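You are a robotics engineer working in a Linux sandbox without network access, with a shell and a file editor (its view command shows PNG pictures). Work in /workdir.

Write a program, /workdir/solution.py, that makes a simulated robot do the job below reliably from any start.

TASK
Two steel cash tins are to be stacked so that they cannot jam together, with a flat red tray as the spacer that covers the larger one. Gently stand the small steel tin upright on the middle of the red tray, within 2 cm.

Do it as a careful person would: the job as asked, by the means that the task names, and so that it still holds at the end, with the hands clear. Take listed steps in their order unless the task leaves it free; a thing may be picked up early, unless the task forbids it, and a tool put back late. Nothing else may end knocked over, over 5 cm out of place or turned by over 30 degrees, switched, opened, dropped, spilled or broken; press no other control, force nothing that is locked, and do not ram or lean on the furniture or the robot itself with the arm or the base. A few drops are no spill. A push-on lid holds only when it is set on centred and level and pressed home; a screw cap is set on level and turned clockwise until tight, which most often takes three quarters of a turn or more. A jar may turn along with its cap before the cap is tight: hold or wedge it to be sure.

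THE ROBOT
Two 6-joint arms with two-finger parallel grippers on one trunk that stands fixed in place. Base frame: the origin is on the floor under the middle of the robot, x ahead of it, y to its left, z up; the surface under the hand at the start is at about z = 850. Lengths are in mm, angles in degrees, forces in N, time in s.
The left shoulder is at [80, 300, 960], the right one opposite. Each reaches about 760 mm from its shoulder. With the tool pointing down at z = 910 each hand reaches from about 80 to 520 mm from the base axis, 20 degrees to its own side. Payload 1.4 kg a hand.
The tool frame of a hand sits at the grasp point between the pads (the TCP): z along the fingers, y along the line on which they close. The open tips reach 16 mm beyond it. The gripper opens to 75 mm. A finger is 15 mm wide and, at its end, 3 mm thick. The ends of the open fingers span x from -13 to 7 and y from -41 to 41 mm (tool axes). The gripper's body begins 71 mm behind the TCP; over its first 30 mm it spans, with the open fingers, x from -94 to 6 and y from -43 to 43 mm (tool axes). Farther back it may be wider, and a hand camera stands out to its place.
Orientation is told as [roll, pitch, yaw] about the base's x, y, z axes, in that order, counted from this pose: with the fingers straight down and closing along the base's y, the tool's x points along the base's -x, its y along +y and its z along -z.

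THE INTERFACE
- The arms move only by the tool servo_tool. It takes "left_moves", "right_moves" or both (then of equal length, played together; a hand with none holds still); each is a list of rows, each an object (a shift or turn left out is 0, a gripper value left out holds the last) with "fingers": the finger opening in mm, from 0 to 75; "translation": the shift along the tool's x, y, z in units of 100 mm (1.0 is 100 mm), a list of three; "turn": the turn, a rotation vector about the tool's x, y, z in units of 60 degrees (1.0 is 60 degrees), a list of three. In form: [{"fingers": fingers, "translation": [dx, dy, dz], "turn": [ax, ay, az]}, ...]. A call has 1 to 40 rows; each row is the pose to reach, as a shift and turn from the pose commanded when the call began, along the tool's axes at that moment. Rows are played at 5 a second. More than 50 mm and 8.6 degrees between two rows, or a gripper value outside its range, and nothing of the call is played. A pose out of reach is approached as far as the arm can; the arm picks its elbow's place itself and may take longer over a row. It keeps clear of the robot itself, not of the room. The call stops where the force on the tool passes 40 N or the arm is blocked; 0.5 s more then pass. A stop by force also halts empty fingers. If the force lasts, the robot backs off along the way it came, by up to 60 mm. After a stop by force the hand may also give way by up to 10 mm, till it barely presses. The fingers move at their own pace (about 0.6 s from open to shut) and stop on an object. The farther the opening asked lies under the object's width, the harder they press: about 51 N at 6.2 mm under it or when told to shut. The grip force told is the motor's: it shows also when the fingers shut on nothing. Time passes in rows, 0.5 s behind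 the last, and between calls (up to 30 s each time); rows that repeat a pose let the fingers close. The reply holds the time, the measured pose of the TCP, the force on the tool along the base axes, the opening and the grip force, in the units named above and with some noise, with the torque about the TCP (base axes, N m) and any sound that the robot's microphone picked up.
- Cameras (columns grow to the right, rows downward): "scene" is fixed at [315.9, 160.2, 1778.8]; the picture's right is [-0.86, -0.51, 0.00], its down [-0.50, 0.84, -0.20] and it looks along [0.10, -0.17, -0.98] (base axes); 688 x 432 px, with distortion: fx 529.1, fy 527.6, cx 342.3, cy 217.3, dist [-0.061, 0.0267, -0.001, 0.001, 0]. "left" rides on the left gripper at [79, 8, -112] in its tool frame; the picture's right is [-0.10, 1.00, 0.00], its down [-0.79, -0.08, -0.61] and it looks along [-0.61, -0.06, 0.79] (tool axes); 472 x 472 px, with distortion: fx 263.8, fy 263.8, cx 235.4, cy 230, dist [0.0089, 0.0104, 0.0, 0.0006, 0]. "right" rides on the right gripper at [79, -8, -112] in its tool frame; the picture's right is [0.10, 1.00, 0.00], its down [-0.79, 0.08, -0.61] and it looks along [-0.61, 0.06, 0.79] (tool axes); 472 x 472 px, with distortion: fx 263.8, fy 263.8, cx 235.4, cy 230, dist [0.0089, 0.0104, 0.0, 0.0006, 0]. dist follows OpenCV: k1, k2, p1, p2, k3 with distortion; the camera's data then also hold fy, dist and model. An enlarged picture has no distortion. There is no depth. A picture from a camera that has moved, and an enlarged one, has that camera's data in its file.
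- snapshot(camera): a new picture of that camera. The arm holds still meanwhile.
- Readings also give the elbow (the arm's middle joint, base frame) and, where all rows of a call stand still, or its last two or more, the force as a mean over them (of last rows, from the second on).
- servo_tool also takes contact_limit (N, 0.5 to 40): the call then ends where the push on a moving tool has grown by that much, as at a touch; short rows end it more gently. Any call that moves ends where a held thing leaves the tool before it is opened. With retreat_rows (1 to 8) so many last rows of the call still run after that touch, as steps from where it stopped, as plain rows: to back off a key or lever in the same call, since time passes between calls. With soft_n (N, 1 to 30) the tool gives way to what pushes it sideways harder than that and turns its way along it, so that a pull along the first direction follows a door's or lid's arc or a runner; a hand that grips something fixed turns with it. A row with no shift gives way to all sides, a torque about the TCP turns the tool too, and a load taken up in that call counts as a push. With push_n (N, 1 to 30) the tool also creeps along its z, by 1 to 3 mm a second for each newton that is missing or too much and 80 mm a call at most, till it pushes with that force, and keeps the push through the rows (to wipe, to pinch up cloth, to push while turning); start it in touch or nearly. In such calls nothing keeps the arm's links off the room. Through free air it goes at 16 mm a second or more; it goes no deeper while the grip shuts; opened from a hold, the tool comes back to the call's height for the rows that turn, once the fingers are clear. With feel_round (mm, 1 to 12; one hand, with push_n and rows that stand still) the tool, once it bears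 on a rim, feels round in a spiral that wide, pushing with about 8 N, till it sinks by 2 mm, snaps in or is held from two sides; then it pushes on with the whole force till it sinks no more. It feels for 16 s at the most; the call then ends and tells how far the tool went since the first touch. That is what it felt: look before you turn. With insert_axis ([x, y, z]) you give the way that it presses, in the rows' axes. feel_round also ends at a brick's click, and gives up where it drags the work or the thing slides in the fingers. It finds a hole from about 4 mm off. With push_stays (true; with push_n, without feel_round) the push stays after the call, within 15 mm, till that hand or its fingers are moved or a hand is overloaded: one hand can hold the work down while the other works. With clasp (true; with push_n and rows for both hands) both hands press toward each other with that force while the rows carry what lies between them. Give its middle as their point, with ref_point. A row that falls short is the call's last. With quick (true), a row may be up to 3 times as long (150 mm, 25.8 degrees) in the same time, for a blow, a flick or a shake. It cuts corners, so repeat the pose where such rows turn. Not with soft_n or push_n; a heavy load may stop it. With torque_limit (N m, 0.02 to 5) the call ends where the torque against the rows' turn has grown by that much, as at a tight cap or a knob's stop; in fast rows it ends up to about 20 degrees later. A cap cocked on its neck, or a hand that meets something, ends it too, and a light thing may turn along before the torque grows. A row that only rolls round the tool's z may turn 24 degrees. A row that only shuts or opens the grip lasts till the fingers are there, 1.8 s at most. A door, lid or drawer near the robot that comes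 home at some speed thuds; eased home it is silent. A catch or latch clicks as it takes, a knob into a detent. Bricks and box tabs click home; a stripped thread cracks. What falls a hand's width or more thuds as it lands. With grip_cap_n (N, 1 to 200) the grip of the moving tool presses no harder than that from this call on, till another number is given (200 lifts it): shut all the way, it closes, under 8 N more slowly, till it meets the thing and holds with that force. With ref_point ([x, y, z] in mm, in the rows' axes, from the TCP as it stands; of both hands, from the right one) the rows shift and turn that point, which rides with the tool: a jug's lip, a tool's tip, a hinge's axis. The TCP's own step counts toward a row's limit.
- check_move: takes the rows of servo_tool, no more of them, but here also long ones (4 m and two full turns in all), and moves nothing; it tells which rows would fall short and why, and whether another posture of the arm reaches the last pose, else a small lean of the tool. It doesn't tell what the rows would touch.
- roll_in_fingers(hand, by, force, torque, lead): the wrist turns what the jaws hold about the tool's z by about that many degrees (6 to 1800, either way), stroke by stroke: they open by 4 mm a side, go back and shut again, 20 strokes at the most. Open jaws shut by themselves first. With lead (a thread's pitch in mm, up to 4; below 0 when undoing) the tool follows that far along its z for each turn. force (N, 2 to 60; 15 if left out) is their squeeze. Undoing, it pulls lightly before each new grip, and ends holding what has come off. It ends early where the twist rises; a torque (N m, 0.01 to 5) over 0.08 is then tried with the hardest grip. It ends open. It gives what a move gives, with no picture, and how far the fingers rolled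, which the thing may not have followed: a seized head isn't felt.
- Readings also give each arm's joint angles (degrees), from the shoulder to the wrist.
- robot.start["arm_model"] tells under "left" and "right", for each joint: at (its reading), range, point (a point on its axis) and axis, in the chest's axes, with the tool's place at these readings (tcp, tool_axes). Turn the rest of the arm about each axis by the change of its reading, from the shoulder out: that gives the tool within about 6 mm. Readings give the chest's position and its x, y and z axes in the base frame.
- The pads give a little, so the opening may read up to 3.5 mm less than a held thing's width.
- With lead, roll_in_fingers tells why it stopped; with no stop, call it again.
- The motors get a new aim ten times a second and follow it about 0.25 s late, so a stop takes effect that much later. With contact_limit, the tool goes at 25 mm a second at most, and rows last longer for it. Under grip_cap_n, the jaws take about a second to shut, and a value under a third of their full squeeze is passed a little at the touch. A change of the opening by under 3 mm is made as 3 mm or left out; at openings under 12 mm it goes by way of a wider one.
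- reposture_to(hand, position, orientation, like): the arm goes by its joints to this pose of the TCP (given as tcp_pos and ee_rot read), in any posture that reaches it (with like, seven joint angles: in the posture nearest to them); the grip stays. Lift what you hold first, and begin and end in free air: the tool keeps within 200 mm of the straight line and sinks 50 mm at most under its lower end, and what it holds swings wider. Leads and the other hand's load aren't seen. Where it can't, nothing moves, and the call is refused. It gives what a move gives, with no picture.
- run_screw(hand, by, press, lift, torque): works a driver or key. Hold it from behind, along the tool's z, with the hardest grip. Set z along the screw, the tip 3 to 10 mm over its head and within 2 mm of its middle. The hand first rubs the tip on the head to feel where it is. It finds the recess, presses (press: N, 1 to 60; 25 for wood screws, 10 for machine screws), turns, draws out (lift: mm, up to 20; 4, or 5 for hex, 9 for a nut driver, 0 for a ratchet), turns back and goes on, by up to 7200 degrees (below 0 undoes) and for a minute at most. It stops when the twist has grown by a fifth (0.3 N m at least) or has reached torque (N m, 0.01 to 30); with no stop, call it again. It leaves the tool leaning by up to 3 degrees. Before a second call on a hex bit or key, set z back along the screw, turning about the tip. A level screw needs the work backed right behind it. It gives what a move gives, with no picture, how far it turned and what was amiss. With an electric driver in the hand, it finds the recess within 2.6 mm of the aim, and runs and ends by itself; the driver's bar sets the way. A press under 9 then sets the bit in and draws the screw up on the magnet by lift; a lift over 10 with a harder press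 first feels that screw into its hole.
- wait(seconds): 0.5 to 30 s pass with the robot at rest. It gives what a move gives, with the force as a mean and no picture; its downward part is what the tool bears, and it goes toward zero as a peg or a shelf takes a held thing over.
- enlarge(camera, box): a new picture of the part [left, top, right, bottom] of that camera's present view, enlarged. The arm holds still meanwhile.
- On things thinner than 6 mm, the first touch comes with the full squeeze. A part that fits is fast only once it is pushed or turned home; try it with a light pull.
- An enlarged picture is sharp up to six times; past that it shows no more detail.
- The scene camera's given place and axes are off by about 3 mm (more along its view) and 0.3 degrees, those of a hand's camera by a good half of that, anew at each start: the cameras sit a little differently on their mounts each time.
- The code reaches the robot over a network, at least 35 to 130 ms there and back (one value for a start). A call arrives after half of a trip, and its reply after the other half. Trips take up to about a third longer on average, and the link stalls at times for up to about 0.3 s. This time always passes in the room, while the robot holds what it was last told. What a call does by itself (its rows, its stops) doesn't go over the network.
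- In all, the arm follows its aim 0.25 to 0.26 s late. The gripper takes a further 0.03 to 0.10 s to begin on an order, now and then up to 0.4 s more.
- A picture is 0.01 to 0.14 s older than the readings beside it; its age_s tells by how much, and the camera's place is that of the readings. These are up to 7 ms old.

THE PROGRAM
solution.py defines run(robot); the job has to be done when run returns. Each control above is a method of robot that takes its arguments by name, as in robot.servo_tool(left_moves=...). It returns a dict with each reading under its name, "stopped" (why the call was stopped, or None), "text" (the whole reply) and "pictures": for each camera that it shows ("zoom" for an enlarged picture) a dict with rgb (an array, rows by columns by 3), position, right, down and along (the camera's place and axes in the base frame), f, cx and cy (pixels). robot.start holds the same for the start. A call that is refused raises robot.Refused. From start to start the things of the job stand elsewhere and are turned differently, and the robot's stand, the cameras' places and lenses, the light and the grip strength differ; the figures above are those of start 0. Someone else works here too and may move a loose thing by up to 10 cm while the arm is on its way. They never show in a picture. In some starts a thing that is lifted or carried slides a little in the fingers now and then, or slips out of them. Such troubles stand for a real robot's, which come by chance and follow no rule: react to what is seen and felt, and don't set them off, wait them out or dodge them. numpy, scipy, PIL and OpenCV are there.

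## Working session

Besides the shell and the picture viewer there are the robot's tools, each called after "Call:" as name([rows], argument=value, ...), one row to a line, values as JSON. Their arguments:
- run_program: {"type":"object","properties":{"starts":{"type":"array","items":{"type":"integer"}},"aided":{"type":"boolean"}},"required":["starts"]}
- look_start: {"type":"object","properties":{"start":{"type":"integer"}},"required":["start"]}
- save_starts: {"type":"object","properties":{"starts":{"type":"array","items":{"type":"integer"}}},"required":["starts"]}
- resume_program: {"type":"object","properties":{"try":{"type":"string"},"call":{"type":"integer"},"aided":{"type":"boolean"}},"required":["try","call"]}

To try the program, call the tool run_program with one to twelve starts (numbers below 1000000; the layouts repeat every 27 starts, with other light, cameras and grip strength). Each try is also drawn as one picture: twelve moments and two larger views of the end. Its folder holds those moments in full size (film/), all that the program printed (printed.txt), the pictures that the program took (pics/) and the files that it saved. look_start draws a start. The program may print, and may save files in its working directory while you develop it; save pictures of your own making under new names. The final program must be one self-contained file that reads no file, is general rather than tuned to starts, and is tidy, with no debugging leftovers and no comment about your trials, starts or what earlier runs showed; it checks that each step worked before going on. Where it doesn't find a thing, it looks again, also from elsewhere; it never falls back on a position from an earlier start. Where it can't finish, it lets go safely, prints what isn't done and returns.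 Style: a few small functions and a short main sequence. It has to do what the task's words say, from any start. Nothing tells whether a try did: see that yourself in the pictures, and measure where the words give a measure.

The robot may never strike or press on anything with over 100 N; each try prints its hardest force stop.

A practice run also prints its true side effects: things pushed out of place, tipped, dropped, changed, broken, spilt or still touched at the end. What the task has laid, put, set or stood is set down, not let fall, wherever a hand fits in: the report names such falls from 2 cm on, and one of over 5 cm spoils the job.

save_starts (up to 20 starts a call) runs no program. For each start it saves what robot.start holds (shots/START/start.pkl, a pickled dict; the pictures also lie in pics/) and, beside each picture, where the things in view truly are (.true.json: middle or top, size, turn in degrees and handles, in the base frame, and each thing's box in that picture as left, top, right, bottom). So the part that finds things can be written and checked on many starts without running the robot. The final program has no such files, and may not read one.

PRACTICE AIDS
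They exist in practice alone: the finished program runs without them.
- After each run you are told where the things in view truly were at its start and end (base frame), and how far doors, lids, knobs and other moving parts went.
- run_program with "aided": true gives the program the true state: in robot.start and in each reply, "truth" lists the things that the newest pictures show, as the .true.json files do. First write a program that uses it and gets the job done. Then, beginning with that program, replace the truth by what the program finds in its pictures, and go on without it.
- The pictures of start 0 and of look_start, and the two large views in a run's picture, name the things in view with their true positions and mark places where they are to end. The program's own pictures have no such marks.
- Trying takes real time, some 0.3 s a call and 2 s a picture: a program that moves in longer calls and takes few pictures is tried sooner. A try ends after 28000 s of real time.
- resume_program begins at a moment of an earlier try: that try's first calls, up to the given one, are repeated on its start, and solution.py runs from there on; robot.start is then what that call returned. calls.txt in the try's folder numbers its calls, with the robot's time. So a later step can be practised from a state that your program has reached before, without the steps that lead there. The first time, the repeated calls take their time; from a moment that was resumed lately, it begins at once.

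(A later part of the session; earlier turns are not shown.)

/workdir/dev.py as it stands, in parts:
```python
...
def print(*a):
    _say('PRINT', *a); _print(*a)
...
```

Call:
run_program(starts=[2,3,4,5,6,9,11,14,17,18,19,23], aided=true)

```text
start 2: the program ran to its end; ended at 65 s after 52 calls; force stops 0; side effects: none; picture: runs/007_start2/film.png
truly, at the start (base frame, mm): cash tin middle [510.0, -90.0, 867.0], turned -90.0 degrees; cash tray middle [550.0, 100.0, 890.0], turned 0.0 degrees; coin middle [526.0, -116.0, 855.0], turned -118.0 degrees; coin middle [526.0, -90.0, 855.0], turned 8.0 degrees; hand vacuum middle [620.0, -359.0, 926.0], turned -85.0 degrees; cash tin middle [550.0, 100.0, 867.0], turned -90.0 degrees; coin middle [526.0, -64.0, 855.0], turned -136.0 degrees; humidifier dial middle [665.0, 285.0, 900.0], turned to 0.0 degrees (shut 0.0, open 120.0); dusters drawer middle [530.0, 136.0, 695.0], slid to 0.0 (shut 0.0, open 336.0); hand vacuum power button middle [627.0, -439.0, 1002.0], slid to -0.0 (shut 0.0, open 2.0); filling jug middle [707.0, 492.0, 920.0], turned 110.0 degrees; humidifier middle [770.0, 320.0, 945.0], turned -90.0 degrees; humidifier lid middle [763.0, 320.0, 1048.0], turned to -0.0 degrees (shut 0.0, open 100.0); kitchen scale tare button middle [714.0, -5.0, 869.0], slid to -0.0 (shut 0.0, open 2.0); bin bags drawer middle [530.0, 136.0, 515.0], slid to 0.0 (shut 0.0, open 336.0); cleaners cupboard door middle [406.0, -369.0, 448.0], turned to 0.0 degrees (shut 0.0, open 100.0)
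truly, at the end (base frame, mm): cash tin middle [555.0, 99.0, 905.0], turned -90.0 degrees; cash tray middle [550.0, 100.0, 890.0], turned 0.0 degrees; hand vacuum middle [620.0, -359.0, 926.0], turned -85.0 degrees; hand vacuum power button middle [627.0, -439.0, 1002.0], slid to -0.0 (shut 0.0, open 2.0); coin middle [571.0, 125.0, 893.0], turned -136.0 degrees; coin middle [571.0, 99.0, 893.0], turned 7.0 degrees; humidifier dial middle [665.0, 285.0, 900.0], turned to 0.0 degrees (shut 0.0, open 120.0); coin middle [571.0, 73.0, 893.0], turned -119.0 degrees; dusters drawer middle [530.0, 136.0, 695.0], slid to 0.0 (shut 0.0, open 336.0); kitchen scale tare button middle [714.0, -5.0, 869.0], slid to -0.0 (shut 0.0, open 2.0); filling jug middle [707.0, 492.0, 920.0], turned 110.0 degrees; cleaners cupboard door middle [406.0, -369.0, 448.0], turned to 0.0 degrees (shut 0.0, open 100.0)
truly, parts that move: humidifier dial turns from 0 (shut) to 120 (open) degrees: 0 at the start, 0 to 0 on the way, 0 at the end; dusters drawer slides from 0 (shut) to 336 (open) mm: 0 at the start, 0 to 0 on the way, 0 at the end; hand vacuum power button slides from 0 (shut) to 2 (open) mm: -0 at the start, -0 to -0 on the way, -0 at the end; humidifier lid turns from 0 (shut) to 100 (open) degrees: -0 at the start, -0 to -0 on the way, -0 at the end; kitchen scale tare button slides from 0 (shut) to 2 (open) mm: -0 at the start, -0 to -0 on the way, -0 at the end; bin bags drawer slides from 0 (shut) to 336 (open) mm: 0 at the start, 0 to 0 on the way, 0 at the end; cleaners cupboard door turns from 0 (shut) to 100 (open) degrees: 0 at the start, 0 to 0 on the way, 0 at the end
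Done: the tin stands on the middle of the tray.

start 3: the program ran to its end; ended at 68 s after 60 calls; force stops 0; side effects: none; picture: runs/007_start3/film.png
truly, at the start (base frame, mm): cash tin middle [510.0, -90.0, 867.0], turned -90.0 degrees; cash tray middle [550.0, 100.0, 890.0], turned 0.0 degrees; coin middle [526.0, -116.0, 855.0], turned -118.0 degrees; coin middle [526.0, -90.0, 855.0], turned 8.0 degrees; hand vacuum middle [620.0, -359.0, 926.0], turned -85.0 degrees; cash tin middle [550.0, 100.0, 867.0], turned -90.0 degrees; coin middle [526.0, -64.0, 855.0], turned -136.0 degrees; humidifier dial middle [665.0, 285.0, 900.0], turned to 0.0 degrees (shut 0.0, open 120.0); dusters drawer middle [530.0, 136.0, 695.0], slid to 0.0 (shut 0.0, open 336.0); filling jug middle [707.0, 492.0, 920.0], turned 110.0 degrees; humidifier middle [770.0, 320.0, 945.0], turned -90.0 degrees; humidifier lid middle [763.0, 320.0, 1048.0], turned to -0.0 degrees (shut 0.0, open 100.0); kitchen scale tare button middle [714.0, -5.0, 869.0], slid to -0.0 (shut 0.0, open 2.0); bin bags drawer middle [530.0, 136.0, 515.0], slid to 0.0 (shut 0.0, open 336.0); cleaners cupboard door middle [406.0, -369.0, 448.0], turned to 0.0 degrees (shut 0.0, open 100.0)
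truly, at the end (base frame, mm): cash tin middle [548.0, 100.0, 905.0], turned -90.0 degrees; cash tray middle [550.0, 100.0, 890.0], turned 0.0 degrees; hand vacuum middle [620.0, -359.0, 926.0], turned -85.0 degrees; coin middle [564.0, 127.0, 893.0], turned -136.0 degrees; coin middle [564.0, 100.0, 893.0], turned 8.0 degrees; cash tin middle [550.0, 100.0, 867.0], turned -90.0 degrees; humidifier dial middle [665.0, 285.0, 900.0], turned to 0.0 degrees (shut 0.0, open 120.0); coin middle [564.0, 74.0, 893.0], turned -118.0 degrees; kitchen scale tare button middle [714.0, -5.0, 869.0], slid to -0.0 (shut 0.0, open 2.0); dusters drawer middle [530.0, 136.0, 695.0], slid to 0.0 (shut 0.0, open 336.0); cleaners cupboard door middle [406.0, -369.0, 448.0], turned to 0.0 degrees (shut 0.0, open 100.0); filling jug middle [707.0, 492.0, 920.0], turned 110.0 degrees
truly, parts that move: humidifier dial turns from 0 (shut) to 120 (open) degrees: 0 at the start, 0 to 0 on the way, 0 at the end; dusters drawer slides from 0 (shut) to 336 (open) mm: 0 at the start, 0 to 0 on the way, 0 at the end; humidifier lid turns from 0 (shut) to 100 (open) degrees: -0 at the start, -0 to -0 on the way, -0 at the end; kitchen scale tare button slides from 0 (shut) to 2 (open) mm: -0 at the start, -0 to -0 on the way, -0 at the end; bin bags drawer slides from 0 (shut) to 336 (open) mm: 0 at the start, 0 to 0 on the way, 0 at the end; cleaners cupboard door turns from 0 (shut) to 100 (open) degrees: 0 at the start, 0 to 0 on the way, 0 at the end
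Done: the tin stands on the middle of the tray.

start 4: the program ran to its end; ended at 65 s after 57 calls; force stops 0; side effects: none; picture: runs/007_start4/film.png
truly, at the start (base frame, mm): cash tin middle [510.0, -90.0, 867.0], turned -90.0 degrees; cash tray middle [550.0, 100.0, 890.0], turned 0.0 degrees; coin middle [526.0, -116.0, 855.0], turned -118.0 degrees; hand vacuum middle [620.0, -359.0, 926.0], turned -85.0 degrees; coin middle [526.0, -90.0, 855.0], turned 8.0 degrees; cash tin middle [550.0, 100.0, 867.0], turned -90.0 degrees; humidifier dial middle [665.0, 285.0, 900.0], turned to 0.0 degrees (shut 0.0, open 120.0); coin middle [526.0, -64.0, 855.0], turned -136.0 degrees; dusters drawer middle [530.0, 136.0, 695.0], slid to 0.0 (shut 0.0, open 336.0); hand vacuum power button middle [627.0, -439.0, 1002.0], slid to -0.0 (shut 0.0, open 2.0); filling jug middle [707.0, 492.0, 920.0], turned 110.0 degrees; humidifier middle [770.0, 320.0, 945.0], turned -90.0 degrees; humidifier lid middle [763.0, 320.0, 1048.0], turned to -0.0 degrees (shut 0.0, open 100.0); bin bags drawer middle [530.0, 136.0, 515.0], slid to 0.0 (shut 0.0, open 336.0); kitchen scale tare button middle [714.0, -5.0, 869.0], slid to -0.0 (shut 0.0, open 2.0); cleaners cupboard door middle [406.0, -369.0, 448.0], turned to 0.0 degrees (shut 0.0, open 100.0)
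truly, at the end (base frame, mm): cash tin middle [555.0, 98.0, 905.0], turned -91.0 degrees; cash tray middle [550.0, 100.0, 890.0], turned 0.0 degrees; hand vacuum middle [620.0, -359.0, 926.0], turned -85.0 degrees; hand vacuum power button middle [627.0, -439.0, 1002.0], slid to -0.0 (shut 0.0, open 2.0); coin middle [571.0, 124.0, 893.0], turned -137.0 degrees; coin middle [570.0, 98.0, 893.0], turned 6.0 degrees; humidifier dial middle [665.0, 285.0, 900.0], turned to 0.0 degrees (shut 0.0, open 120.0); coin middle [570.0, 72.0, 893.0], turned -119.0 degrees; dusters drawer middle [530.0, 136.0, 695.0], slid to 0.0 (shut 0.0, open 336.0); kitchen scale tare button middle [714.0, -5.0, 869.0], slid to -0.0 (shut 0.0, open 2.0); filling jug middle [707.0, 492.0, 920.0], turned 110.0 degrees; cleaners cupboard door middle [406.0, -369.0, 448.0], turned to 0.0 degrees (shut 0.0, open 100.0)
truly, parts that move: humidifier dial turns from 0 (shut) to 120 (open) degrees: 0 at the start, 0 to 0 on the way, 0 at the end; dusters drawer slides from 0 (shut) to 336 (open) mm: 0 at the start, 0 to 0 on the way, 0 at the end; hand vacuum power button slides from 0 (shut) to 2 (open) mm: -0 at the start, -0 to -0 on the way, -0 at the end; humidifier lid turns from 0 (shut) to 100 (open) degrees: -0 at the start, -0 to -0 on the way, -0 at the end; bin bags drawer slides from 0 (shut) to 336 (open) mm: 0 at the start, 0 to 0 on the way, 0 at the end; kitchen scale tare button slides from 0 (shut) to 2 (open) mm: -0 at the start, -0 to -0 on the way, -0 at the end; cleaners cupboard door turns from 0 (shut) to 100 (open) degrees: 0 at the start, 0 to 0 on the way, 0 at the end
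Done: the tin stands on the middle of the tray.

start 5: the program ran to its end; ended at 60 s after 52 calls; force stops 0; side effects: none; picture: runs/007_start5/film.png
truly, at the start (base frame, mm): cash tin middle [510.0, -90.0, 867.0], turned -90.0 degrees; cash tray middle [550.0, 100.0, 890.0], turned 0.0 degrees; coin middle [526.0, -116.0, 855.0], turned -118.0 degrees; coin middle [526.0, -90.0, 855.0], turned 8.0 degrees; hand vacuum middle [620.0, -359.0, 926.0], turned -85.0 degrees; cash tin middle [550.0, 100.0, 867.0], turned -90.0 degrees; coin middle [526.0, -64.0, 855.0], turned -136.0 degrees; humidifier dial middle [665.0, 285.0, 900.0], turned to 0.0 degrees (shut 0.0, open 120.0); dusters drawer middle [530.0, 136.0, 695.0], slid to 0.0 (shut 0.0, open 336.0); hand vacuum power button middle [627.0, -439.0, 1002.0], slid to -0.0 (shut 0.0, open 2.0); filling jug middle [707.0, 492.0, 920.0], turned 110.0 degrees; humidifier middle [770.0, 320.0, 945.0], turned -90.0 degrees; humidifier lid middle [763.0, 320.0, 1048.0], turned to -0.0 degrees (shut 0.0, open 100.0); bin bags drawer middle [530.0, 136.0, 515.0], slid to 0.0 (shut 0.0, open 336.0); kitchen scale tare button middle [714.0, -5.0, 869.0], slid to -0.0 (shut 0.0, open 2.0); cleaners cupboard door middle [406.0, -369.0, 448.0], turned to 0.0 degrees (shut 0.0, open 100.0)
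truly, at the end (base frame, mm): cash tin middle [553.0, 100.0, 905.0], turned -90.0 degrees; cash tray middle [550.0, 100.0, 890.0], turned 0.0 degrees; hand vacuum middle [620.0, -359.0, 926.0], turned -85.0 degrees; hand vacuum power button middle [627.0, -439.0, 1002.0], slid to -0.0 (shut 0.0, open 2.0); coin middle [569.0, 126.0, 893.0], turned -136.0 degrees; cash tin middle [550.0, 100.0, 867.0], turned -90.0 degrees; coin middle [569.0, 100.0, 893.0], turned 8.0 degrees; humidifier dial middle [665.0, 285.0, 900.0], turned to 0.0 degrees (shut 0.0, open 120.0); coin middle [569.0, 74.0, 893.0], turned -118.0 degrees; dusters drawer middle [530.0, 136.0, 695.0], slid to 0.0 (shut 0.0, open 336.0); kitchen scale tare button middle [714.0, -5.0, 869.0], slid to -0.0 (shut 0.0, open 2.0); filling jug middle [707.0, 492.0, 920.0], turned 110.0 degrees; cleaners cupboard door middle [406.0, -369.0, 448.0], turned to 0.0 degrees (shut 0.0, open 100.0)
truly, parts that move: humidifier dial turns from 0 (shut) to 120 (open) degrees: 0 at the start, 0 to 0 on the way, 0 at the end; dusters drawer slides from 0 (shut) to 336 (open) mm: 0 at the start, 0 to 0 on the way, 0 at the end; hand vacuum power button slides from 0 (shut) to 2 (open) mm: -0 at the start, -0 to -0 on the way, -0 at the end; humidifier lid turns from 0 (shut) to 100 (open) degrees: -0 at the start, -0 to -0 on the way, -0 at the end; bin bags drawer slides from 0 (shut) to 336 (open) mm: 0 at the start, 0 to 0 on the way, 0 at the end; kitchen scale tare button slides from 0 (shut) to 2 (open) mm: -0 at the start, -0 to -0 on the way, -0 at the end; cleaners cupboard door turns from 0 (shut) to 100 (open) degrees: 0 at the start, 0 to 0 on the way, 0 at the end
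Done: the tin stands on the middle of the tray.

start 6: the program ran to its end; ended at 55 s after 45 calls; force stops 0; side effects: none; picture: runs/007_start6/film.png
truly, at the start (base frame, mm): cash tin middle [510.0, -40.0, 867.0], turned -90.0 degrees; cash tray middle [550.0, 150.0, 890.0], turned 0.0 degrees; cash tin middle [550.0, 150.0, 867.0], turned -90.0 degrees; hand vacuum middle [620.0, -309.0, 926.0], turned -85.0 degrees; dusters drawer middle [530.0, 186.0, 695.0], slid to 0.0 (shut 0.0, open 336.0); coin middle [526.0, -66.0, 855.0], turned -118.0 degrees; humidifier dial middle [665.0, 335.0, 900.0], turned to 0.0 degrees (shut 0.0, open 120.0); coin middle [526.0, -40.0, 855.0], turned 8.0 degrees; coin middle [526.0, -14.0, 855.0], turned -136.0 degrees; humidifier middle [770.0, 370.0, 945.0], turned -90.0 degrees; filling jug middle [707.0, 542.0, 920.0], turned 110.0 degrees; humidifier lid middle [763.0, 370.0, 1048.0], turned to -0.0 degrees (shut 0.0, open 100.0); kitchen scale tare button middle [714.0, 45.0, 869.0], slid to -0.0 (shut 0.0, open 2.0); bin bags drawer middle [530.0, 186.0, 515.0], slid to 0.0 (shut 0.0, open 336.0); cleaners cupboard door middle [406.0, -319.0, 448.0], turned to 0.0 degrees (shut 0.0, open 100.0)
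truly, at the end (base frame, mm): cash tin middle [553.0, 151.0, 905.0], turned -90.0 degrees; cash tray middle [550.0, 150.0, 890.0], turned 0.0 degrees; hand vacuum middle [620.0, -309.0, 926.0], turned -85.0 degrees; coin middle [569.0, 177.0, 893.0], turned -137.0 degrees; coin middle [569.0, 151.0, 893.0], turned 7.0 degrees; cash tin middle [550.0, 150.0, 867.0], turned -90.0 degrees; coin middle [569.0, 125.0, 893.0], turned -119.0 degrees; humidifier dial middle [665.0, 335.0, 900.0], turned to 0.0 degrees (shut 0.0, open 120.0); dusters drawer middle [530.0, 186.0, 695.0], slid to 0.0 (shut 0.0, open 336.0); cleaners cupboard door middle [406.0, -319.0, 448.0], turned to 0.0 degrees (shut 0.0, open 100.0)
truly, parts that move: dusters drawer slides from 0 (shut) to 336 (open) mm: 0 at the start, 0 to 0 on the way, 0 at the end; humidifier dial turns from 0 (shut) to 120 (open) degrees: 0 at the start, 0 to 0 on the way, 0 at the end; humidifier lid turns from 0 (shut) to 100 (open) degrees: -0 at the start, -0 to -0 on the way, -0 at the end; kitchen scale tare button slides from 0 (shut) to 2 (open) mm: -0 at the start, -0 to -0 on the way, -0 at the end; bin bags drawer slides from 0 (shut) to 336 (open) mm: 0 at the start, 0 to 0 on the way, 0 at the end; cleaners cupboard door turns from 0 (shut) to 100 (open) degrees: 0 at the start, 0 to 0 on the way, 0 at the end
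Done: the tin stands on the middle of the tray.

start 9: the program ran to its end; ended at 51 s after 41 calls; force stops 0; side effects: none; picture: runs/007_start9/film.png
truly, at the start (base frame, mm): cash tin middle [510.0, -140.0, 867.0], turned -90.0 degrees; cash tray middle [550.0, 50.0, 890.0], turned 0.0 degrees; coin middle [526.0, -166.0, 855.0], turned -118.0 degrees; coin middle [526.0, -140.0, 855.0], turned 8.0 degrees; coin middle [526.0, -114.0, 855.0], turned -136.0 degrees; hand vacuum middle [620.0, -409.0, 926.0], turned -85.0 degrees; humidifier dial middle [665.0, 235.0, 900.0], turned to 0.0 degrees (shut 0.0, open 120.0); cash tin middle [550.0, 50.0, 867.0], turned -90.0 degrees; dusters drawer middle [530.0, 86.0, 695.0], slid to 0.0 (shut 0.0, open 336.0); filling jug middle [707.0, 442.0, 920.0], turned 110.0 degrees; humidifier middle [770.0, 270.0, 945.0], turned -90.0 degrees; kitchen scale tare button middle [714.0, -55.0, 869.0], slid to -0.0 (shut 0.0, open 2.0); humidifier lid middle [763.0, 270.0, 1048.0], turned to -0.0 degrees (shut 0.0, open 100.0)
truly, at the end (base frame, mm): cash tin middle [554.0, 48.0, 905.0], turned -91.0 degrees; cash tray middle [550.0, 50.0, 890.0], turned 0.0 degrees; humidifier dial middle [665.0, 235.0, 900.0], turned to 0.0 degrees (shut 0.0, open 120.0); coin middle [571.0, 74.0, 893.0], turned -137.0 degrees; cash tin middle [550.0, 50.0, 867.0], turned -90.0 degrees; coin middle [569.0, 48.0, 893.0], turned 8.0 degrees; dusters drawer middle [530.0, 86.0, 695.0], slid to 0.0 (shut 0.0, open 336.0); coin middle [569.0, 21.0, 893.0], turned -119.0 degrees; hand vacuum middle [620.0, -409.0, 926.0], turned -85.0 degrees; filling jug middle [707.0, 442.0, 920.0], turned 110.0 degrees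; hand vacuum power button middle [627.0, -489.0, 1002.0], slid to -0.0 (shut 0.0, open 2.0); humidifier middle [770.0, 270.0, 945.0], turned -90.0 degrees; humidifier lid middle [763.0, 270.0, 1048.0], turned to -0.0 degrees (shut 0.0, open 100.0)
truly, parts that move: humidifier dial turns from 0 (shut) to 120 (open) degrees: 0 at the start, 0 to 0 on the way, 0 at the end; dusters drawer slides from 0 (shut) to 336 (open) mm: 0 at the start, 0 to 0 on the way, 0 at the end; kitchen scale tare button slides from 0 (shut) to 2 (open) mm: -0 at the start, -0 to -0 on the way, -0 at the end; humidifier lid turns from 0 (shut) to 100 (open) degrees: -0 at the start, -0 to -0 on the way, -0 at the end; bin bags drawer slides from 0 (shut) to 336 (open) mm: 0 at the start, 0 to 0 on the way, 0 at the end; hand vacuum power button slides from 0 (shut) to 2 (open) mm: -0 at the start, -0 to -0 on the way, -0 at the end
Done: the tin stands on the middle of the tray.

start 11: the program ran to its end; ended at 56 s after 47 calls; force stops 0; side effects: none; picture: runs/007_start11/film.png
truly, at the start (base frame, mm): cash tin middle [510.0, 10.0, 867.0], turned -90.0 degrees; cash tray middle [550.0, 200.0, 890.0], turned 0.0 degrees; cash tin middle [550.0, 200.0, 867.0], turned -90.0 degrees; hand vacuum middle [620.0, -259.0, 926.0], turned -85.0 degrees; dusters drawer middle [530.0, 236.0, 695.0], slid to 0.0 (shut 0.0, open 336.0); hand vacuum power button middle [627.0, -339.0, 1002.0], slid to -0.0 (shut 0.0, open 2.0); humidifier dial middle [665.0, 385.0, 900.0], turned to 0.0 degrees (shut 0.0, open 120.0); coin middle [526.0, 36.0, 855.0], turned -136.0 degrees; coin middle [526.0, -16.0, 855.0], turned -118.0 degrees; coin middle [526.0, 10.0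, 855.0], turned 8.0 degrees; kitchen scale tare button middle [714.0, 95.0, 869.0], slid to -0.0 (shut 0.0, open 2.0); humidifier middle [770.0, 420.0, 945.0], turned -90.0 degrees; bin bags drawer middle [530.0, 236.0, 515.0], slid to 0.0 (shut 0.0, open 336.0); humidifier lid middle [763.0, 420.0, 1048.0], turned to -0.0 degrees (shut 0.0, open 100.0); filling jug middle [707.0, 592.0, 920.0], turned 110.0 degrees; kitchen scale middle [800.0, 150.0, 859.0], turned -90.0 degrees
truly, at the end (base frame, mm): cash tin middle [556.0, 201.0, 905.0], turned -90.0 degrees; cash tray middle [550.0, 200.0, 890.0], turned 0.0 degrees; hand vacuum middle [620.0, -259.0, 926.0], turned -85.0 degrees; hand vacuum power button middle [627.0, -339.0, 1002.0], slid to -0.0 (shut 0.0, open 2.0); coin middle [572.0, 227.0, 893.0], turned -136.0 degrees; cash tin middle [550.0, 200.0, 867.0], turned -90.0 degrees; coin middle [572.0, 201.0, 893.0], turned 7.0 degrees; coin middle [572.0, 175.0, 893.0], turned -119.0 degrees; humidifier dial middle [665.0, 385.0, 900.0], turned to 0.0 degrees (shut 0.0, open 120.0); dusters drawer middle [530.0, 236.0, 695.0], slid to 0.0 (shut 0.0, open 336.0); cleaners cupboard door middle [406.0, -269.0, 448.0], turned to 0.0 degrees (shut 0.0, open 100.0)
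truly, parts that move: dusters drawer slides from 0 (shut) to 336 (open) mm: 0 at the start, 0 to 0 on the way, 0 at the end; hand vacuum power button slides from 0 (shut) to 2 (open) mm: -0 at the start, -0 to -0 on the way, -0 at the end; humidifier dial turns from 0 (shut) to 120 (open) degrees: 0 at the start, 0 to 0 on the way, 0 at the end; kitchen scale tare button slides from 0 (shut) to 2 (open) mm: -0 at the start, -0 to -0 on the way, -0 at the end; bin bags drawer slides from 0 (shut) to 336 (open) mm: 0 at the start, 0 to 0 on the way, 0 at the end; humidifier lid turns from 0 (shut) to 100 (open) degrees: -0 at the start, -0 to -0 on the way, -0 at the end; cleaners cupboard door turns from 0 (shut) to 100 (open) degrees: 0 at the start, 0 to 0 on the way, 0 at the end
Done: the tin stands on the middle of the tray.

start 14: the program ran to its end; ended at 56 s after 49 calls; force stops 0; side effects: none; picture: runs/007_start14/film.png
truly, at the start (base frame, mm): cash tin middle [460.0, -40.0, 867.0], turned -90.0 degrees; cash tray middle [500.0, 150.0, 890.0], turned 0.0 degrees; cash tin middle [500.0, 150.0, 867.0], turned -90.0 degrees; hand vacuum middle [570.0, -309.0, 926.0], turned -85.0 degrees; humidifier dial middle [615.0, 335.0, 900.0], turned to 0.0 degrees (shut 0.0, open 120.0); hand vacuum power button middle [577.0, -389.0, 1002.0], slid to -0.0 (shut 0.0, open 2.0); dusters drawer middle [480.0, 186.0, 695.0], slid to 0.0 (shut 0.0, open 336.0); coin middle [476.0, -66.0, 855.0], turned -118.0 degrees; coin middle [476.0, -40.0, 855.0], turned 8.0 degrees; coin middle [476.0, -14.0, 855.0], turned -136.0 degrees; humidifier middle [720.0, 370.0, 945.0], turned -90.0 degrees; humidifier lid middle [713.0, 370.0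, 1048.0], turned to -0.0 degrees (shut 0.0, open 100.0); filling jug middle [657.0, 542.0, 920.0], turned 110.0 degrees; kitchen scale tare button middle [664.0, 45.0, 869.0], slid to -0.0 (shut 0.0, open 2.0); bin bags drawer middle [480.0, 186.0, 515.0], slid to 0.0 (shut 0.0, open 336.0); kitchen scale middle [750.0, 100.0, 859.0], turned -90.0 degrees
truly, at the end (base frame, mm): cash tin middle [504.0, 150.0, 905.0], turned -89.0 degrees; cash tray middle [500.0, 150.0, 890.0], turned 0.0 degrees; hand vacuum middle [570.0, -309.0, 926.0], turned -85.0 degrees; hand vacuum power button middle [577.0, -389.0, 1002.0], slid to -0.0 (shut 0.0, open 2.0); coin middle [519.0, 176.0, 893.0], turned -135.0 degrees; coin middle [520.0, 150.0, 893.0], turned 9.0 degrees; coin middle [520.0, 124.0, 893.0], turned -117.0 degrees; humidifier dial middle [615.0, 335.0, 900.0], turned to 0.0 degrees (shut 0.0, open 120.0); dusters drawer middle [480.0, 186.0, 695.0], slid to 0.0 (shut 0.0, open 336.0); humidifier lid middle [713.0, 370.0, 1048.0], turned to -0.0 degrees (shut 0.0, open 100.0); filling jug middle [657.0, 542.0, 920.0], turned 110.0 degrees; humidifier middle [720.0, 370.0, 945.0], turned -90.0 degrees; cleaners cupboard door middle [356.0, -319.0, 448.0], turned to 0.0 degrees (shut 0.0, open 100.0); kitchen scale tare button middle [664.0, 45.0, 869.0], slid to -0.0 (shut 0.0, open 2.0); room shampoo bottle middle [830.0, -250.0, 924.0], turned -90.0 degrees
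truly, parts that move: humidifier dial turns from 0 (shut) to 120 (open) degrees: 0 at the start, 0 to 0 on the way, 0 at the end; hand vacuum power button slides from 0 (shut) to 2 (open) mm: -0 at the start, -0 to -0 on the way, -0 at the end; dusters drawer slides from 0 (shut) to 336 (open) mm: 0 at the start, 0 to 0 on the way, 0 at the end; humidifier lid turns from 0 (shut) to 100 (open) degrees: -0 at the start, -0 to -0 on the way, -0 at the end; kitchen scale tare button slides from 0 (shut) to 2 (open) mm: -0 at the start, -0 to -0 on the way, -0 at the end; bin bags drawer slides from 0 (shut) to 336 (open) mm: 0 at the start, 0 to 0 on the way, 0 at the end; cleaners cupboard door turns from 0 (shut) to 100 (open) degrees: 0 at the start, 0 to 0 on the way, 0 at the end
Done: the tin stands on the middle of the tray.

start 17: the program ran to its end; ended at 52 s after 43 calls; force stops 0; side effects: none; picture: runs/007_start17/film.png
truly, at the start (base frame, mm): cash tin middle [460.0, -40.0, 867.0], turned -90.0 degrees; cash tray middle [500.0, 150.0, 890.0], turned 0.0 degrees; cash tin middle [500.0, 150.0, 867.0], turned -90.0 degrees; hand vacuum middle [570.0, -309.0, 926.0], turned -85.0 degrees; humidifier dial middle [615.0, 335.0, 900.0], turned to 0.0 degrees (shut 0.0, open 120.0); coin middle [476.0, -66.0, 855.0], turned -118.0 degrees; coin middle [476.0, -40.0, 855.0], turned 8.0 degrees; coin middle [476.0, -14.0, 855.0], turned -136.0 degrees; humidifier middle [720.0, 370.0, 945.0], turned -90.0 degrees; humidifier lid middle [713.0, 370.0, 1048.0], turned to -0.0 degrees (shut 0.0, open 100.0); filling jug middle [657.0, 542.0, 920.0], turned 110.0 degrees; kitchen scale tare button middle [664.0, 45.0, 869.0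], slid to -0.0 (shut 0.0, open 2.0); kitchen scale middle [750.0, 100.0, 859.0], turned -90.0 degrees; cleaners cupboard door middle [356.0, -319.0, 448.0], turned to 0.0 degrees (shut 0.0, open 100.0)
truly, at the end (base frame, mm): cash tin middle [504.0, 153.0, 905.0], turned -91.0 degrees; cash tray middle [500.0, 150.0, 890.0], turned 0.0 degrees; hand vacuum middle [570.0, -309.0, 926.0], turned -85.0 degrees; coin middle [520.0, 169.0, 893.0], turned -138.0 degrees; coin middle [517.0, 132.0, 895.0], turned -118.0 degrees; coin middle [519.0, 125.0, 893.0], turned 6.0 degrees; humidifier dial middle [615.0, 335.0, 900.0], turned to 0.0 degrees (shut 0.0, open 120.0); humidifier lid middle [713.0, 370.0, 1048.0], turned to -0.0 degrees (shut 0.0, open 100.0); filling jug middle [657.0, 542.0, 920.0], turned 110.0 degrees; humidifier middle [720.0, 370.0, 945.0], turned -90.0 degrees; kitchen scale tare button middle [664.0, 45.0, 869.0], slid to -0.0 (shut 0.0, open 2.0); room shampoo bottle middle [830.0, -250.0, 924.0], turned -90.0 degrees; cleaners cupboard door middle [356.0, -319.0, 448.0], turned to 0.0 degrees (shut 0.0, open 100.0); bottle cap middle [830.0, -250.0, 989.0], turned -90.0 degrees
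truly, parts that move: humidifier dial turns from 0 (shut) to 120 (open) degrees: 0 at the start, 0 to 0 on the way, 0 at the end; humidifier lid turns from 0 (shut) to 100 (open) degrees: -0 at the start, -0 to -0 on the way, -0 at the end; kitchen scale tare button slides from 0 (shut) to 2 (open) mm: -0 at the start, -0 to -0 on the way, -0 at the end; cleaners cupboard door turns from 0 (shut) to 100 (open) degrees: 0 at the start, 0 to 0 on the way, 0 at the end
Done: the tin stands on the middle of the tray.

start 18: the program ran to its end; ended at 57 s after 49 calls; force stops 0; side effects: none; picture: runs/007_start18/film.png
truly, at the start (base frame, mm): cash tin middle [460.0, -140.0, 867.0], turned -90.0 degrees; cash tray middle [500.0, 50.0, 890.0], turned 0.0 degrees; coin middle [476.0, -166.0, 855.0], turned -118.0 degrees; coin middle [476.0, -140.0, 855.0], turned 8.0 degrees; coin middle [476.0, -114.0, 855.0], turned -136.0 degrees; hand vacuum middle [570.0, -409.0, 926.0], turned -85.0 degrees; humidifier dial middle [615.0, 235.0, 900.0], turned to 0.0 degrees (shut 0.0, open 120.0); cash tin middle [500.0, 50.0, 867.0], turned -90.0 degrees; hand vacuum power button middle [577.0, -489.0, 1002.0], slid to -0.0 (shut 0.0, open 2.0); filling jug middle [657.0, 442.0, 920.0], turned 110.0 degrees; humidifier middle [720.0, 270.0, 945.0], turned -90.0 degrees; humidifier lid middle [713.0, 270.0, 1048.0], turned to -0.0 degrees (shut 0.0, open 100.0); kitchen scale tare button middle [664.0, -55.0, 869.0], slid to -0.0 (shut 0.0, open 2.0); bin bags drawer middle [480.0, 86.0, 515.0], slid to 0.0 (shut 0.0, open 336.0); shampoo stock bottle middle [830.0, -230.0, 949.0], turned -90.0 degrees
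truly, at the end (base frame, mm): cash tin middle [504.0, 52.0, 905.0], turned -90.0 degrees; cash tray middle [500.0, 50.0, 890.0], turned 0.0 degrees; humidifier dial middle [615.0, 235.0, 900.0], turned to 0.0 degrees (shut 0.0, open 120.0); coin middle [522.0, 78.0, 893.0], turned -137.0 degrees; cash tin middle [500.0, 50.0, 867.0], turned -90.0 degrees; coin middle [520.0, 52.0, 893.0], turned 8.0 degrees; hand vacuum middle [570.0, -409.0, 926.0], turned -85.0 degrees; filling jug middle [657.0, 442.0, 920.0], turned 110.0 degrees; coin middle [520.0, 26.0, 893.0], turned -119.0 degrees; hand vacuum power button middle [577.0, -489.0, 1002.0], slid to -0.0 (shut 0.0, open 2.0); humidifier middle [720.0, 270.0, 945.0], turned -90.0 degrees; humidifier lid middle [713.0, 270.0, 1048.0], turned to -0.0 degrees (shut 0.0, open 100.0); bin bags drawer middle [480.0, 86.0, 515.0], slid to 0.0 (shut 0.0, open 336.0); kitchen scale tare button middle [664.0, -55.0, 869.0], slid to -0.0 (shut 0.0, open 2.0)
truly, parts that move: humidifier dial turns from 0 (shut) to 120 (open) degrees: 0 at the start, 0 to 0 on the way, 0 at the end; hand vacuum power button slides from 0 (shut) to 2 (open) mm: -0 at the start, -0 to -0 on the way, -0 at the end; humidifier lid turns from 0 (shut) to 100 (open) degrees: -0 at the start, -0 to -0 on the way, -0 at the end; kitchen scale tare button slides from 0 (shut) to 2 (open) mm: -0 at the start, -0 to -0 on the way, -0 at the end; bin bags drawer slides from 0 (shut) to 336 (open) mm: 0 at the start, 0 to 0 on the way, 0 at the end
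Done: the tin stands on the middle of the tray.

start 19: the program ran to its end; ended at 60 s after 52 calls; force stops 0; side effects: none; picture: runs/007_start19/film.png
truly, at the start (base frame, mm): cash tin middle [510.0, -40.0, 867.0], turned -90.0 degrees; cash tray middle [550.0, 150.0, 890.0], turned 0.0 degrees; cash tin middle [550.0, 150.0, 867.0], turned -90.0 degrees; hand vacuum middle [620.0, -309.0, 926.0], turned -85.0 degrees; dusters drawer middle [530.0, 186.0, 695.0], slid to 0.0 (shut 0.0, open 336.0); coin middle [526.0, -66.0, 855.0], turned -118.0 degrees; humidifier dial middle [665.0, 335.0, 900.0], turned to 0.0 degrees (shut 0.0, open 120.0); hand vacuum power button middle [627.0, -389.0, 1002.0], slid to -0.0 (shut 0.0, open 2.0); coin middle [526.0, -40.0, 855.0], turned 8.0 degrees; coin middle [526.0, -14.0, 855.0], turned -136.0 degrees; humidifier middle [770.0, 370.0, 945.0], turned -90.0 degrees; filling jug middle [707.0, 542.0, 920.0], turned 110.0 degrees; humidifier lid middle [763.0, 370.0, 1048.0], turned to -0.0 degrees (shut 0.0, open 100.0); kitchen scale tare button middle [714.0, 45.0, 869.0], slid to -0.0 (shut 0.0, open 2.0); bin bags drawer middle [530.0, 186.0, 515.0], slid to 0.0 (shut 0.0, open 336.0); cleaners cupboard door middle [406.0, -319.0, 448.0], turned to 0.0 degrees (shut 0.0, open 100.0)
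truly, at the end (base frame, mm): cash tin middle [555.0, 151.0, 905.0], turned -90.0 degrees; cash tray middle [550.0, 150.0, 890.0], turned 0.0 degrees; hand vacuum middle [620.0, -309.0, 926.0], turned -85.0 degrees; hand vacuum power button middle [627.0, -389.0, 1002.0], slid to -0.0 (shut 0.0, open 2.0); coin middle [571.0, 174.0, 893.0], turned -142.0 degrees; cash tin middle [550.0, 150.0, 867.0], turned -90.0 degrees; coin middle [573.0, 140.0, 893.0], turned 11.0 degrees; coin middle [575.0, 124.0, 894.0], turned -117.0 degrees; humidifier dial middle [665.0, 335.0, 900.0], turned to 0.0 degrees (shut 0.0, open 120.0); dusters drawer middle [530.0, 186.0, 695.0], slid to 0.0 (shut 0.0, open 336.0); cleaners cupboard door middle [406.0, -319.0, 448.0], turned to 0.0 degrees (shut 0.0, open 100.0); humidifier lid middle [763.0, 370.0, 1048.0], turned to -0.0 degrees (shut 0.0, open 100.0)
truly, parts that move: dusters drawer slides from 0 (shut) to 336 (open) mm: 0 at the start, 0 to 0 on the way, 0 at the end; humidifier dial turns from 0 (shut) to 120 (open) degrees: 0 at the start, 0 to 0 on the way, 0 at the end; hand vacuum power button slides from 0 (shut) to 2 (open) mm: -0 at the start, -0 to -0 on the way, -0 at the end; humidifier lid turns from 0 (shut) to 100 (open) degrees: -0 at the start, -0 to -0 on the way, -0 at the end; kitchen scale tare button slides from 0 (shut) to 2 (open) mm: -0 at the start, -0 to -0 on the way, -0 at the end; bin bags drawer slides from 0 (shut) to 336 (open) mm: 0 at the start, 0 to 0 on the way, 0 at the end; cleaners cupboard door turns from 0 (shut) to 100 (open) degrees: 0 at the start, 0 to 0 on the way, 0 at the end
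Done: the tin stands on the middle of the tray.

start 23: the program ran to its end; ended at 54 s after 42 calls; force stops 0; side effects: none; picture: runs/007_start23/film.png
truly, at the start (base frame, mm): cash tin middle [460.0, -140.0, 867.0], turned -90.0 degrees; cash tray middle [500.0, 50.0, 890.0], turned 0.0 degrees; coin middle [476.0, -166.0, 855.0], turned -118.0 degrees; coin middle [476.0, -140.0, 855.0], turned 8.0 degrees; coin middle [476.0, -114.0, 855.0], turned -136.0 degrees; hand vacuum middle [570.0, -409.0, 926.0], turned -85.0 degrees; humidifier dial middle [615.0, 235.0, 900.0], turned to 0.0 degrees (shut 0.0, open 120.0); cash tin middle [500.0, 50.0, 867.0], turned -90.0 degrees; hand vacuum power button middle [577.0, -489.0, 1002.0], slid to -0.0 (shut 0.0, open 2.0); filling jug middle [657.0, 442.0, 920.0], turned 110.0 degrees; humidifier middle [720.0, 270.0, 945.0], turned -90.0 degrees; humidifier lid middle [713.0, 270.0, 1048.0], turned to -0.0 degrees (shut 0.0, open 100.0); kitchen scale tare button middle [664.0, -55.0, 869.0], slid to -0.0 (shut 0.0, open 2.0)
truly, at the end (base frame, mm): cash tin middle [503.0, 51.0, 905.0], turned -91.0 degrees; cash tray middle [500.0, 50.0, 890.0], turned 0.0 degrees; humidifier dial middle [615.0, 235.0, 900.0], turned to 0.0 degrees (shut 0.0, open 120.0); coin middle [520.0, 77.0, 893.0], turned -138.0 degrees; cash tin middle [500.0, 50.0, 867.0], turned -90.0 degrees; coin middle [519.0, 51.0, 893.0], turned 6.0 degrees; filling jug middle [657.0, 442.0, 920.0], turned 110.0 degrees; coin middle [518.0, 25.0, 893.0], turned -120.0 degrees; hand vacuum middle [570.0, -409.0, 926.0], turned -85.0 degrees; hand vacuum power button middle [577.0, -489.0, 1002.0], slid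 to -0.0 (shut 0.0, open 2.0); humidifier middle [720.0, 270.0, 945.0], turned -90.0 degrees; humidifier lid middle [713.0, 270.0, 1048.0], turned to -0.0 degrees (shut 0.0, open 100.0); kitchen scale tare button middle [664.0, -55.0, 869.0], slid to -0.0 (shut 0.0, open 2.0)
truly, parts that move: humidifier dial turns from 0 (shut) to 120 (open) degrees: 0 at the start, 0 to 0 on the way, 0 at the end; hand vacuum power button slides from 0 (shut) to 2 (open) mm: -0 at the start, -0 to -0 on the way, -0 at the end; humidifier lid turns from 0 (shut) to 100 (open) degrees: -0 at the start, -0 to -0 on the way, -0 at the end; kitchen scale tare button slides from 0 (shut) to 2 (open) mm: -0 at the start, -0 to -0 on the way, -0 at the end
Done: the tin stands on the middle of the tray.
```

```bash
cd /workdir && cat > summ.py <<'E'
import sys,glob,re
for d in sorted(glob.glob(f'runs/{sys.argv[1]}_*')):
    L=open(d+'/log.txt').read().split('\n'); neg=[];pos=[]
    for i,l in enumerate(L):
        if 'fit' in l and 'enlarge' in L[i-1]:
            (neg if 'NEG' in L[i-2] else pos).append(l.split()[2])
    hand=[l.split()[1][:2]+l.split()[2][1:] for i,l in enumerate(L) if l.startswith('    fit') and 'enlarge' not in L[i-1]]
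    print(d[5:],'neg',*neg,'pos',*pos,'|',*hand,[l.split('tin')[1] for l in L if 'tcp in' in l],[l for l in L if 'Setback' in l])
E
python summ.py 007; grep -h "spots tin" runs/007*/log.txt | cut -c14-130 | head -24; grep -v "go left" runs/007_start17/log.txt | sed -n '16,70p' | cut -c1-150
```

```text
007_start11 neg 0.29 0.25 pos 0.89 0.87 0.92 0.88 | ti.70 ti.66 ti.59 ti.76 tr.90 ti.73 tr.92 [' [ 1.8 40.  29.8]'] []
007_start14 neg 0.23 0.20 pos 0.70 0.69 0.78 0.82 | ti.69 ti.71 ti.66 ti.64 ti.73 tr.84 ti.67 tr.88 [' [ 1.2 40.7 29.3]'] []
007_start17 neg 0.35 0.24 pos 0.79 0.83 0.84 0.86 | ti.71 ti.66 ti.64 ti.70 tr.85 ti.68 tr.91 [' [ 1.8 40.6 29.4]'] []
007_start18 neg 0.29 0.30 pos 0.49 0.81 0.41 0.77 | ti.73 ti.61 ti.62 ti.63 ti.63 tr.80 ti.65 tr.76 [' [  0.6 -43.1  29.3]'] []
007_start19 neg 0.23 0.25 pos 0.87 0.83 0.88 0.71 | ti.60 ti.60 ti.62 ti.63 ti.63 ti.72 tr.85 ti.71 tr.84 ti.70 tr.91 [' [ 1.6 39.9 29.5]'] []
007_start2 neg 0.26 0.28 pos 0.79 0.80 0.75 0.79 | ti.66 ti.67 ti.66 ti.61 ti.65 tr.88 ti.72 tr.88 [' [ 0.5 40.8 30.6]'] []
007_start23 neg 0.31 0.30 pos 0.63 0.89 0.64 0.78 | ti.78 ti.71 ti.69 ti.70 tr.81 ti.66 tr.82 [' [  0.1 -40.8  30.1]'] []
007_start3 neg 0.37 0.38 pos 0.86 0.83 0.86 0.63 | ti.73 ti.65 ti.69 ti.72 ti.75 tr.87 ti.72 tr.90 ti.69 tr.89 ti.70 tr.88 [' [ 0.1 39.6 33. ]'] []
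007_start4 neg 0.25 0.21 pos 0.84 0.72 0.86 0.80 | ti.77 ti.65 ti.58 ti.73 ti.70 tr.88 ti.73 tr.86 ti.73 tr.88 [' [ 1.3 39.8 28.2]'] []
007_start5 neg 0.25 0.26 pos 0.82 0.85 0.81 0.76 | ti.69 ti.68 ti.64 ti.61 ti.65 ti.72 tr.84 ti.71 tr.87 ti.69 tr.91 [' [ 3.3 41.1 31.4]'] []
007_start6 neg 0.19 0.22 pos 0.84 0.80 0.73 0.78 | ti.65 ti.69 ti.59 ti.72 tr.87 ti.65 tr.92 [' [ 0.3 41.9 28.4]'] []
007_start9 neg 0.47 0.38 pos 0.89 0.86 0.90 0.92 | ti.79 ti.71 ti.69 ti.70 tr.82 ti.66 tr.79 [' [  1.5 -39.   28.6]'] []
 0.89 [514.  12. 850.] 0.61 [ 634. -286.  850.] 0.55 [ 572. -346.  850.]
 0.91 [558. 204. 888.] 0.61 [ 634. -286.  850.]
 0.88 [452. -42. 850.] 0.74 [ 552. -384.  850.] 0.65 [ 562. -334.  850.]
 1.00 [500. 148. 888.] 0.75 [ 552. -384.  850.] 0.66 [ 562. -334.  850.]
 0.91 [466. -38. 850.] 0.70 [ 562. -150.  850.] 0.66 [ 492. -380.  850.]
 1.00 [508. 156. 888.] 0.70 [ 562. -150.  850.] 0.65 [ 492. -380.  850.]
 0.93 [ 468. -146.  850.] 0.67 [ 584. -384.  850.] 0.64 [564. 372. 850.]
 0.99 [508.  48. 888.] 0.65 [564. 372. 850.] 0.63 [ 566. -260.  850.]
 0.85 [504. -40. 850.] 0.60 [ 606. -150.  850.] 0.58 [508. 398. 850.]
 0.90 [550. 148. 888.] 0.64 [492. 146. 888.] 0.61 [ 606. -150.  850.]
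 0.91 [512. -94. 850.] 0.69 [ 564. -384.  850.] 0.61 [584. 360. 850.]
 1.00 [554.  96. 888.] 0.69 [ 564. -384.  850.] 0.63 [498.  98. 888.]
 0.90 [ 462. -138.  850.] 0.79 [ 546. -384.  850.] 0.70 [552. 386. 850.]
 0.99 [504.  54. 888.] 0.72 [ 560. -250.  850.] 0.67 [552. 386. 850.]
 0.80 [ 518. -100.  850.] 0.71 [ 604. -210.  850.] 0.56 [416. 356. 850.]
 0.92 [544. 102. 888.] 0.71 [ 604. -210.  850.] 0.54 [544.  62. 888.]
 0.90 [510. -94. 850.] 0.59 [584. 390. 850.] 0.53 [ 570. -368.  850.]
 0.99 [552.  94. 888.] 0.57 [496.  96. 888.] 0.51 [ 468. -314.  850.]
 0.88 [504. -92. 850.] 0.53 [ 606. -202.  850.] 0.52 [ 396. -306.  850.]
 0.91 [548.  94. 888.] 0.55 [492.  94. 888.] 0.53 [ 606. -202.  850.]
 0.88 [510. -48. 850.] 0.57 [540. 424. 850.] 0.57 [400. 350. 850.]
 0.89 [556. 144. 888.] 0.58 [402. 240. 850.] 0.55 [516. 142. 888.]
 0.78 [ 522. -150.  850.] 0.76 [ 488. -310.  850.] 0.57 [ 406. -332.  850.]
 0.93 [550.  48. 888.] 0.59 [588.  34. 888.] 0.55 [502.  52. 888.]
8 fingers<pick_up l n 1 d 0 r 0.0 [397.8, 299.6, 960.7] [-0.3, 0.5, -0.3] F [ 2  0 -1] w 32.4 t 7.0 
9 move<go<pick_up l n 13 d 296 r 45.5 [393.0, 6.0, 964.8] [-0.1, -45.3, -0.3] F [ 1 -1  1] w 32.4 t 10.2 
10 snapshot {'camera': 'left'} tin [460.0, -40.0, 867.0] y-90.0 t0 tray [500.0, 150.0, 890.0] y0.0 t0
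    fit tin 0.71 [461.3 -52.3 859. ] [-2.9  0.5 -2.8] moved [ -2.4 -15.5   9.1]
11 move<go<pick_up l n 6 d 72 r 3.8 [452.3, -8.4, 929.6] [-3.7, -44.8, 0.0] F [-2  1  0] w 32.4 t 12.3 
12 move<go<pick_up l n 2 d 3 r 0.5 [455.4, -6.4, 929.5] [-4.2, -44.6, 0.5] F [-4  4 -1] w 32.4 t 13.3 
13 snapshot {'camera': 'left'} tin [460.0, -40.0, 867.0] y-90.0 t0 tray [500.0, 150.0, 890.0] y0.0 t0
    fit tin 0.66 [461.6 -46.4 859.8] [-2.1  0.3 -2.8] moved [-0.1  4.1  0.7]
14 move<go<pick_up l n 7 d 42 r 0.9 [466.6, -7.5, 894.1] [-4.0, -45.0, -0.1] F [0 0 1] w 32.4 t 15.6 
15 move<go<pick_up l n 2 d 7 r 0.8 [464.3, -4.9, 887.9] [-3.0, -44.6, -0.9] F [-1  1  2] w 32.4 t 16.6 
16 snapshot {'camera': 'left'} tin [460.0, -40.0, 867.0] y-90.0 t0 tray [500.0, 150.0, 890.0] y0.0 t0
    fit tin 0.64 [461.4 -46.3 859.4] [-2.2 -0.4 -2.2] moved [-0.5 -1.5 -0.5]
17 fingers<pick_up l n 5 d 0 r 0.0 [464.6, -4.7, 887.2] [-3.1, -44.6, -0.8] F [ 0 -1  2] w 2.0 t 18.7 
18 move<lift_off l n 3 d 11 r 0.0 [464.2, -4.0, 888.0] [-2.8, -44.5, -1.0] F [ 0 -1 -2] w 2.0 t 19.8 
19 move<lift_off l n 3 d 10 r 0.2 [460.7, -0.6, 889.8] [-1.3, -43.2, -2.0] F [ 0  0 -4] w 2.0 t 21.0 
20 move<lift_off l n 3 d 10 r 1.9 [462.6, -2.6, 896.2] [-2.0, -43.8, -1.6] F [ 0 -1 -3] w 2.0 t 22.1 
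21 move<go<rise_to l n 7 d 64 r 0.0 [462.3, -0.4, 961.2] [-2.4, -44.1, -1.3] F [-5  3 -5] w 2.0 t 24.1 
    tcp in tin [ 1.8 40.6 29.4]
22 move<go<line_up<line_up l n 12 d 187 r 2.2 [459.1, 185.7, 952.1] [-4.1, -44.8, 2.0] F [ 0 -1 -1] w 2.0 t 27.0 
23 snapshot {'camera': 'left'} tin [453.0, 146.0, 932.0] y-89.0 t3 tray [500.0, 150.0, 890.0] y0.0 t0
    fit tin 0.70 [458.2 143.4 923.3] [-2.4 -3.6 -1. ] moved [ 0.7 -0.3 -1.5]
    fit tray 0.85 [506.  147.4 893.6] [-0.2 -1.2 -1.9] moved [ 4.6  4.  -0.4]
24 move<go<line_up<line_up l n 6 d 50 r 3.4 [506.9, 187.7, 951.5] [-1.5, -43.3, -0.6] F [-4  2 -2] w 2.0 t 29.4 
25 move<go<line_up<line_up l n 2 d 7 r 0.9 [507.4, 188.0, 944.7] [-1.0, -42.4, -1.0] F [-4  1 -2] w 2.0 t 30.4 
26 snapshot {'camera': 'left'} tin [500.0, 148.0, 924.0] y-90.0 t0 tray [500.0, 150.0, 890.0] y0.0 t0
    fit tin 0.68 [504.5 146.5 914.3] [ 0.2 -1.2 -0.2] moved [-0.1 -0.4 -0. ]
    fit tray 0.91 [504.5 149.8 891.5] [-0.1 -1.  -2.1] moved [-1.3  2.3 -1.1]
    resting [508.4 191.3 925.6]
27 move<lower<lower l n 4 d 7 r 2.0 [510.8, 191.8, 942.3] [-1.3, -42.6, -2.7] F [-1 -2  2] w 2.0 t 32.6 
28 move<lower<lower l n 4 d 6 r 0.3 [508.7, 190.7, 936.8] [-1.2, -42.4, -2.9] F [-5  2 -1] w 2.0 t 33.9 
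29 move<lower<lower l n 3 d 4 r 0.2 [508.6, 191.6, 935.1] [-1.7, -42.3, -2.6] F [ 1 -1  2] w 2.0 t 35.1 
30 move<lower<lower l n 3 d 3 r 0.3 [508.8, 191.6, 931.0] [-1.6, -42.1, -2.7] F [0 0 2] w 2.0 t 36.2 
31 move<lower<lower l n 3 d 3 r 0.3 [508.6, 192.1, 927.7] [-0.9, -42.1, -2.8] F [0 0 1] w 2.0 t 37.4 
32 move<lower<lower l n 2 d 3 r 0.0 [510.1, 191.5, 927.2] [-1.1, -42.5, -2.7] F [0 1 3] w 2.0 t 38.4 
33 move<lower<lower l n 3 d 3 r 0.0 [511.2, 190.9, 927.6] [-1.2, -43.0, -2.7] F [1 1 4] w 2.0 t 39.5 
34 fingers<let_go l n 2 d 0 r 0.0 [511.4, 191.4, 928.0] [-1.2, -43.0, -2.6] F [0 0 0] w 14.0 t 41.1 
35 move<lift_off<park<clear l n 3 d 11 r 0.0 [508.5, 192.1, 927.3] [-1.0, -42.0, -2.7] F [-2  1 -2] w 14.0 t 42.2 
36 move<lift_off<park<clear l n 4 d 12 r 1.0 [511.7, 191.4, 934.3] [-1.1, -42.5, -2.6] F [-1  1 -2] w 14.0 t 43.6 
37 move<lift_off<park<clear l n 2 d 5 r 0.5 [511.4, 191.6, 938.3] [-1.2, -42.8, -2.6] F [ 1  0 -2] w 14.0 t 44.5 
38 fingers<park<clear l n 1 d 0 r 0.0 [511.4, 191.4, 938.7] [-1.2, -42.8, -2.6] F [ 2 -1 -1] w 32.0 t 45.5 
39 move<go<rise_to<park<clear l n 5 d 36 r 0.0 [510.0, 191.7, 974.6] [-1.2, -42.9, -2.6] F [-1  1 -3] w 32.0 t 47.0 
40 move<go<park<clear l n 10 d 244 r 4.7 [312.9, 329.8, 1002.7] [-0.7, -47.7, 0.4] F [ 1 -2  0] w 32.0 t 49.6 
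41 snapshot {'camera': 'scene'} tin [504.0, 153.0, 905.0] y-91.0 t0 tray [500.0, 150.0, 890.0] y0.0 t0
    spots tray 0.91 [504. 152. 884.] 0.27 [464. 152. 884.] 0.26 [544. 152. 884.]
42 enlarge {'camera': 'scene', 'box': [165, 167, 305, 308]} tin [504.0, 153.0, 905.0] y-91.0 t0 tray [500.0, 150.0, 890.0] y0.0 t0
    fit tray 0.84 [503.8 154.1 884. ] [-0.  -0.  -0.4] moved [-0.2  2.1  0. ]
    spots tin 1.00 [508. 156. 888.] 0.70 [ 562. -150.  850.] 0.65 [ 492. -380.  850.]
43 enlarge {'camera': 'scene', 'box': [161, 167, 301, 308]} tin [504.0, 153.0, 905.0] y-91.0 t0 tray [500.0, 150.0, 890.0] y0.0 t0
    fit tin 0.86 [507.9 157.6 887.6] [-0.1  0.  -0.4] moved [-0.1  1.6 -0.4]
PRINT Done: the tin stands on the middle of the tray.
```

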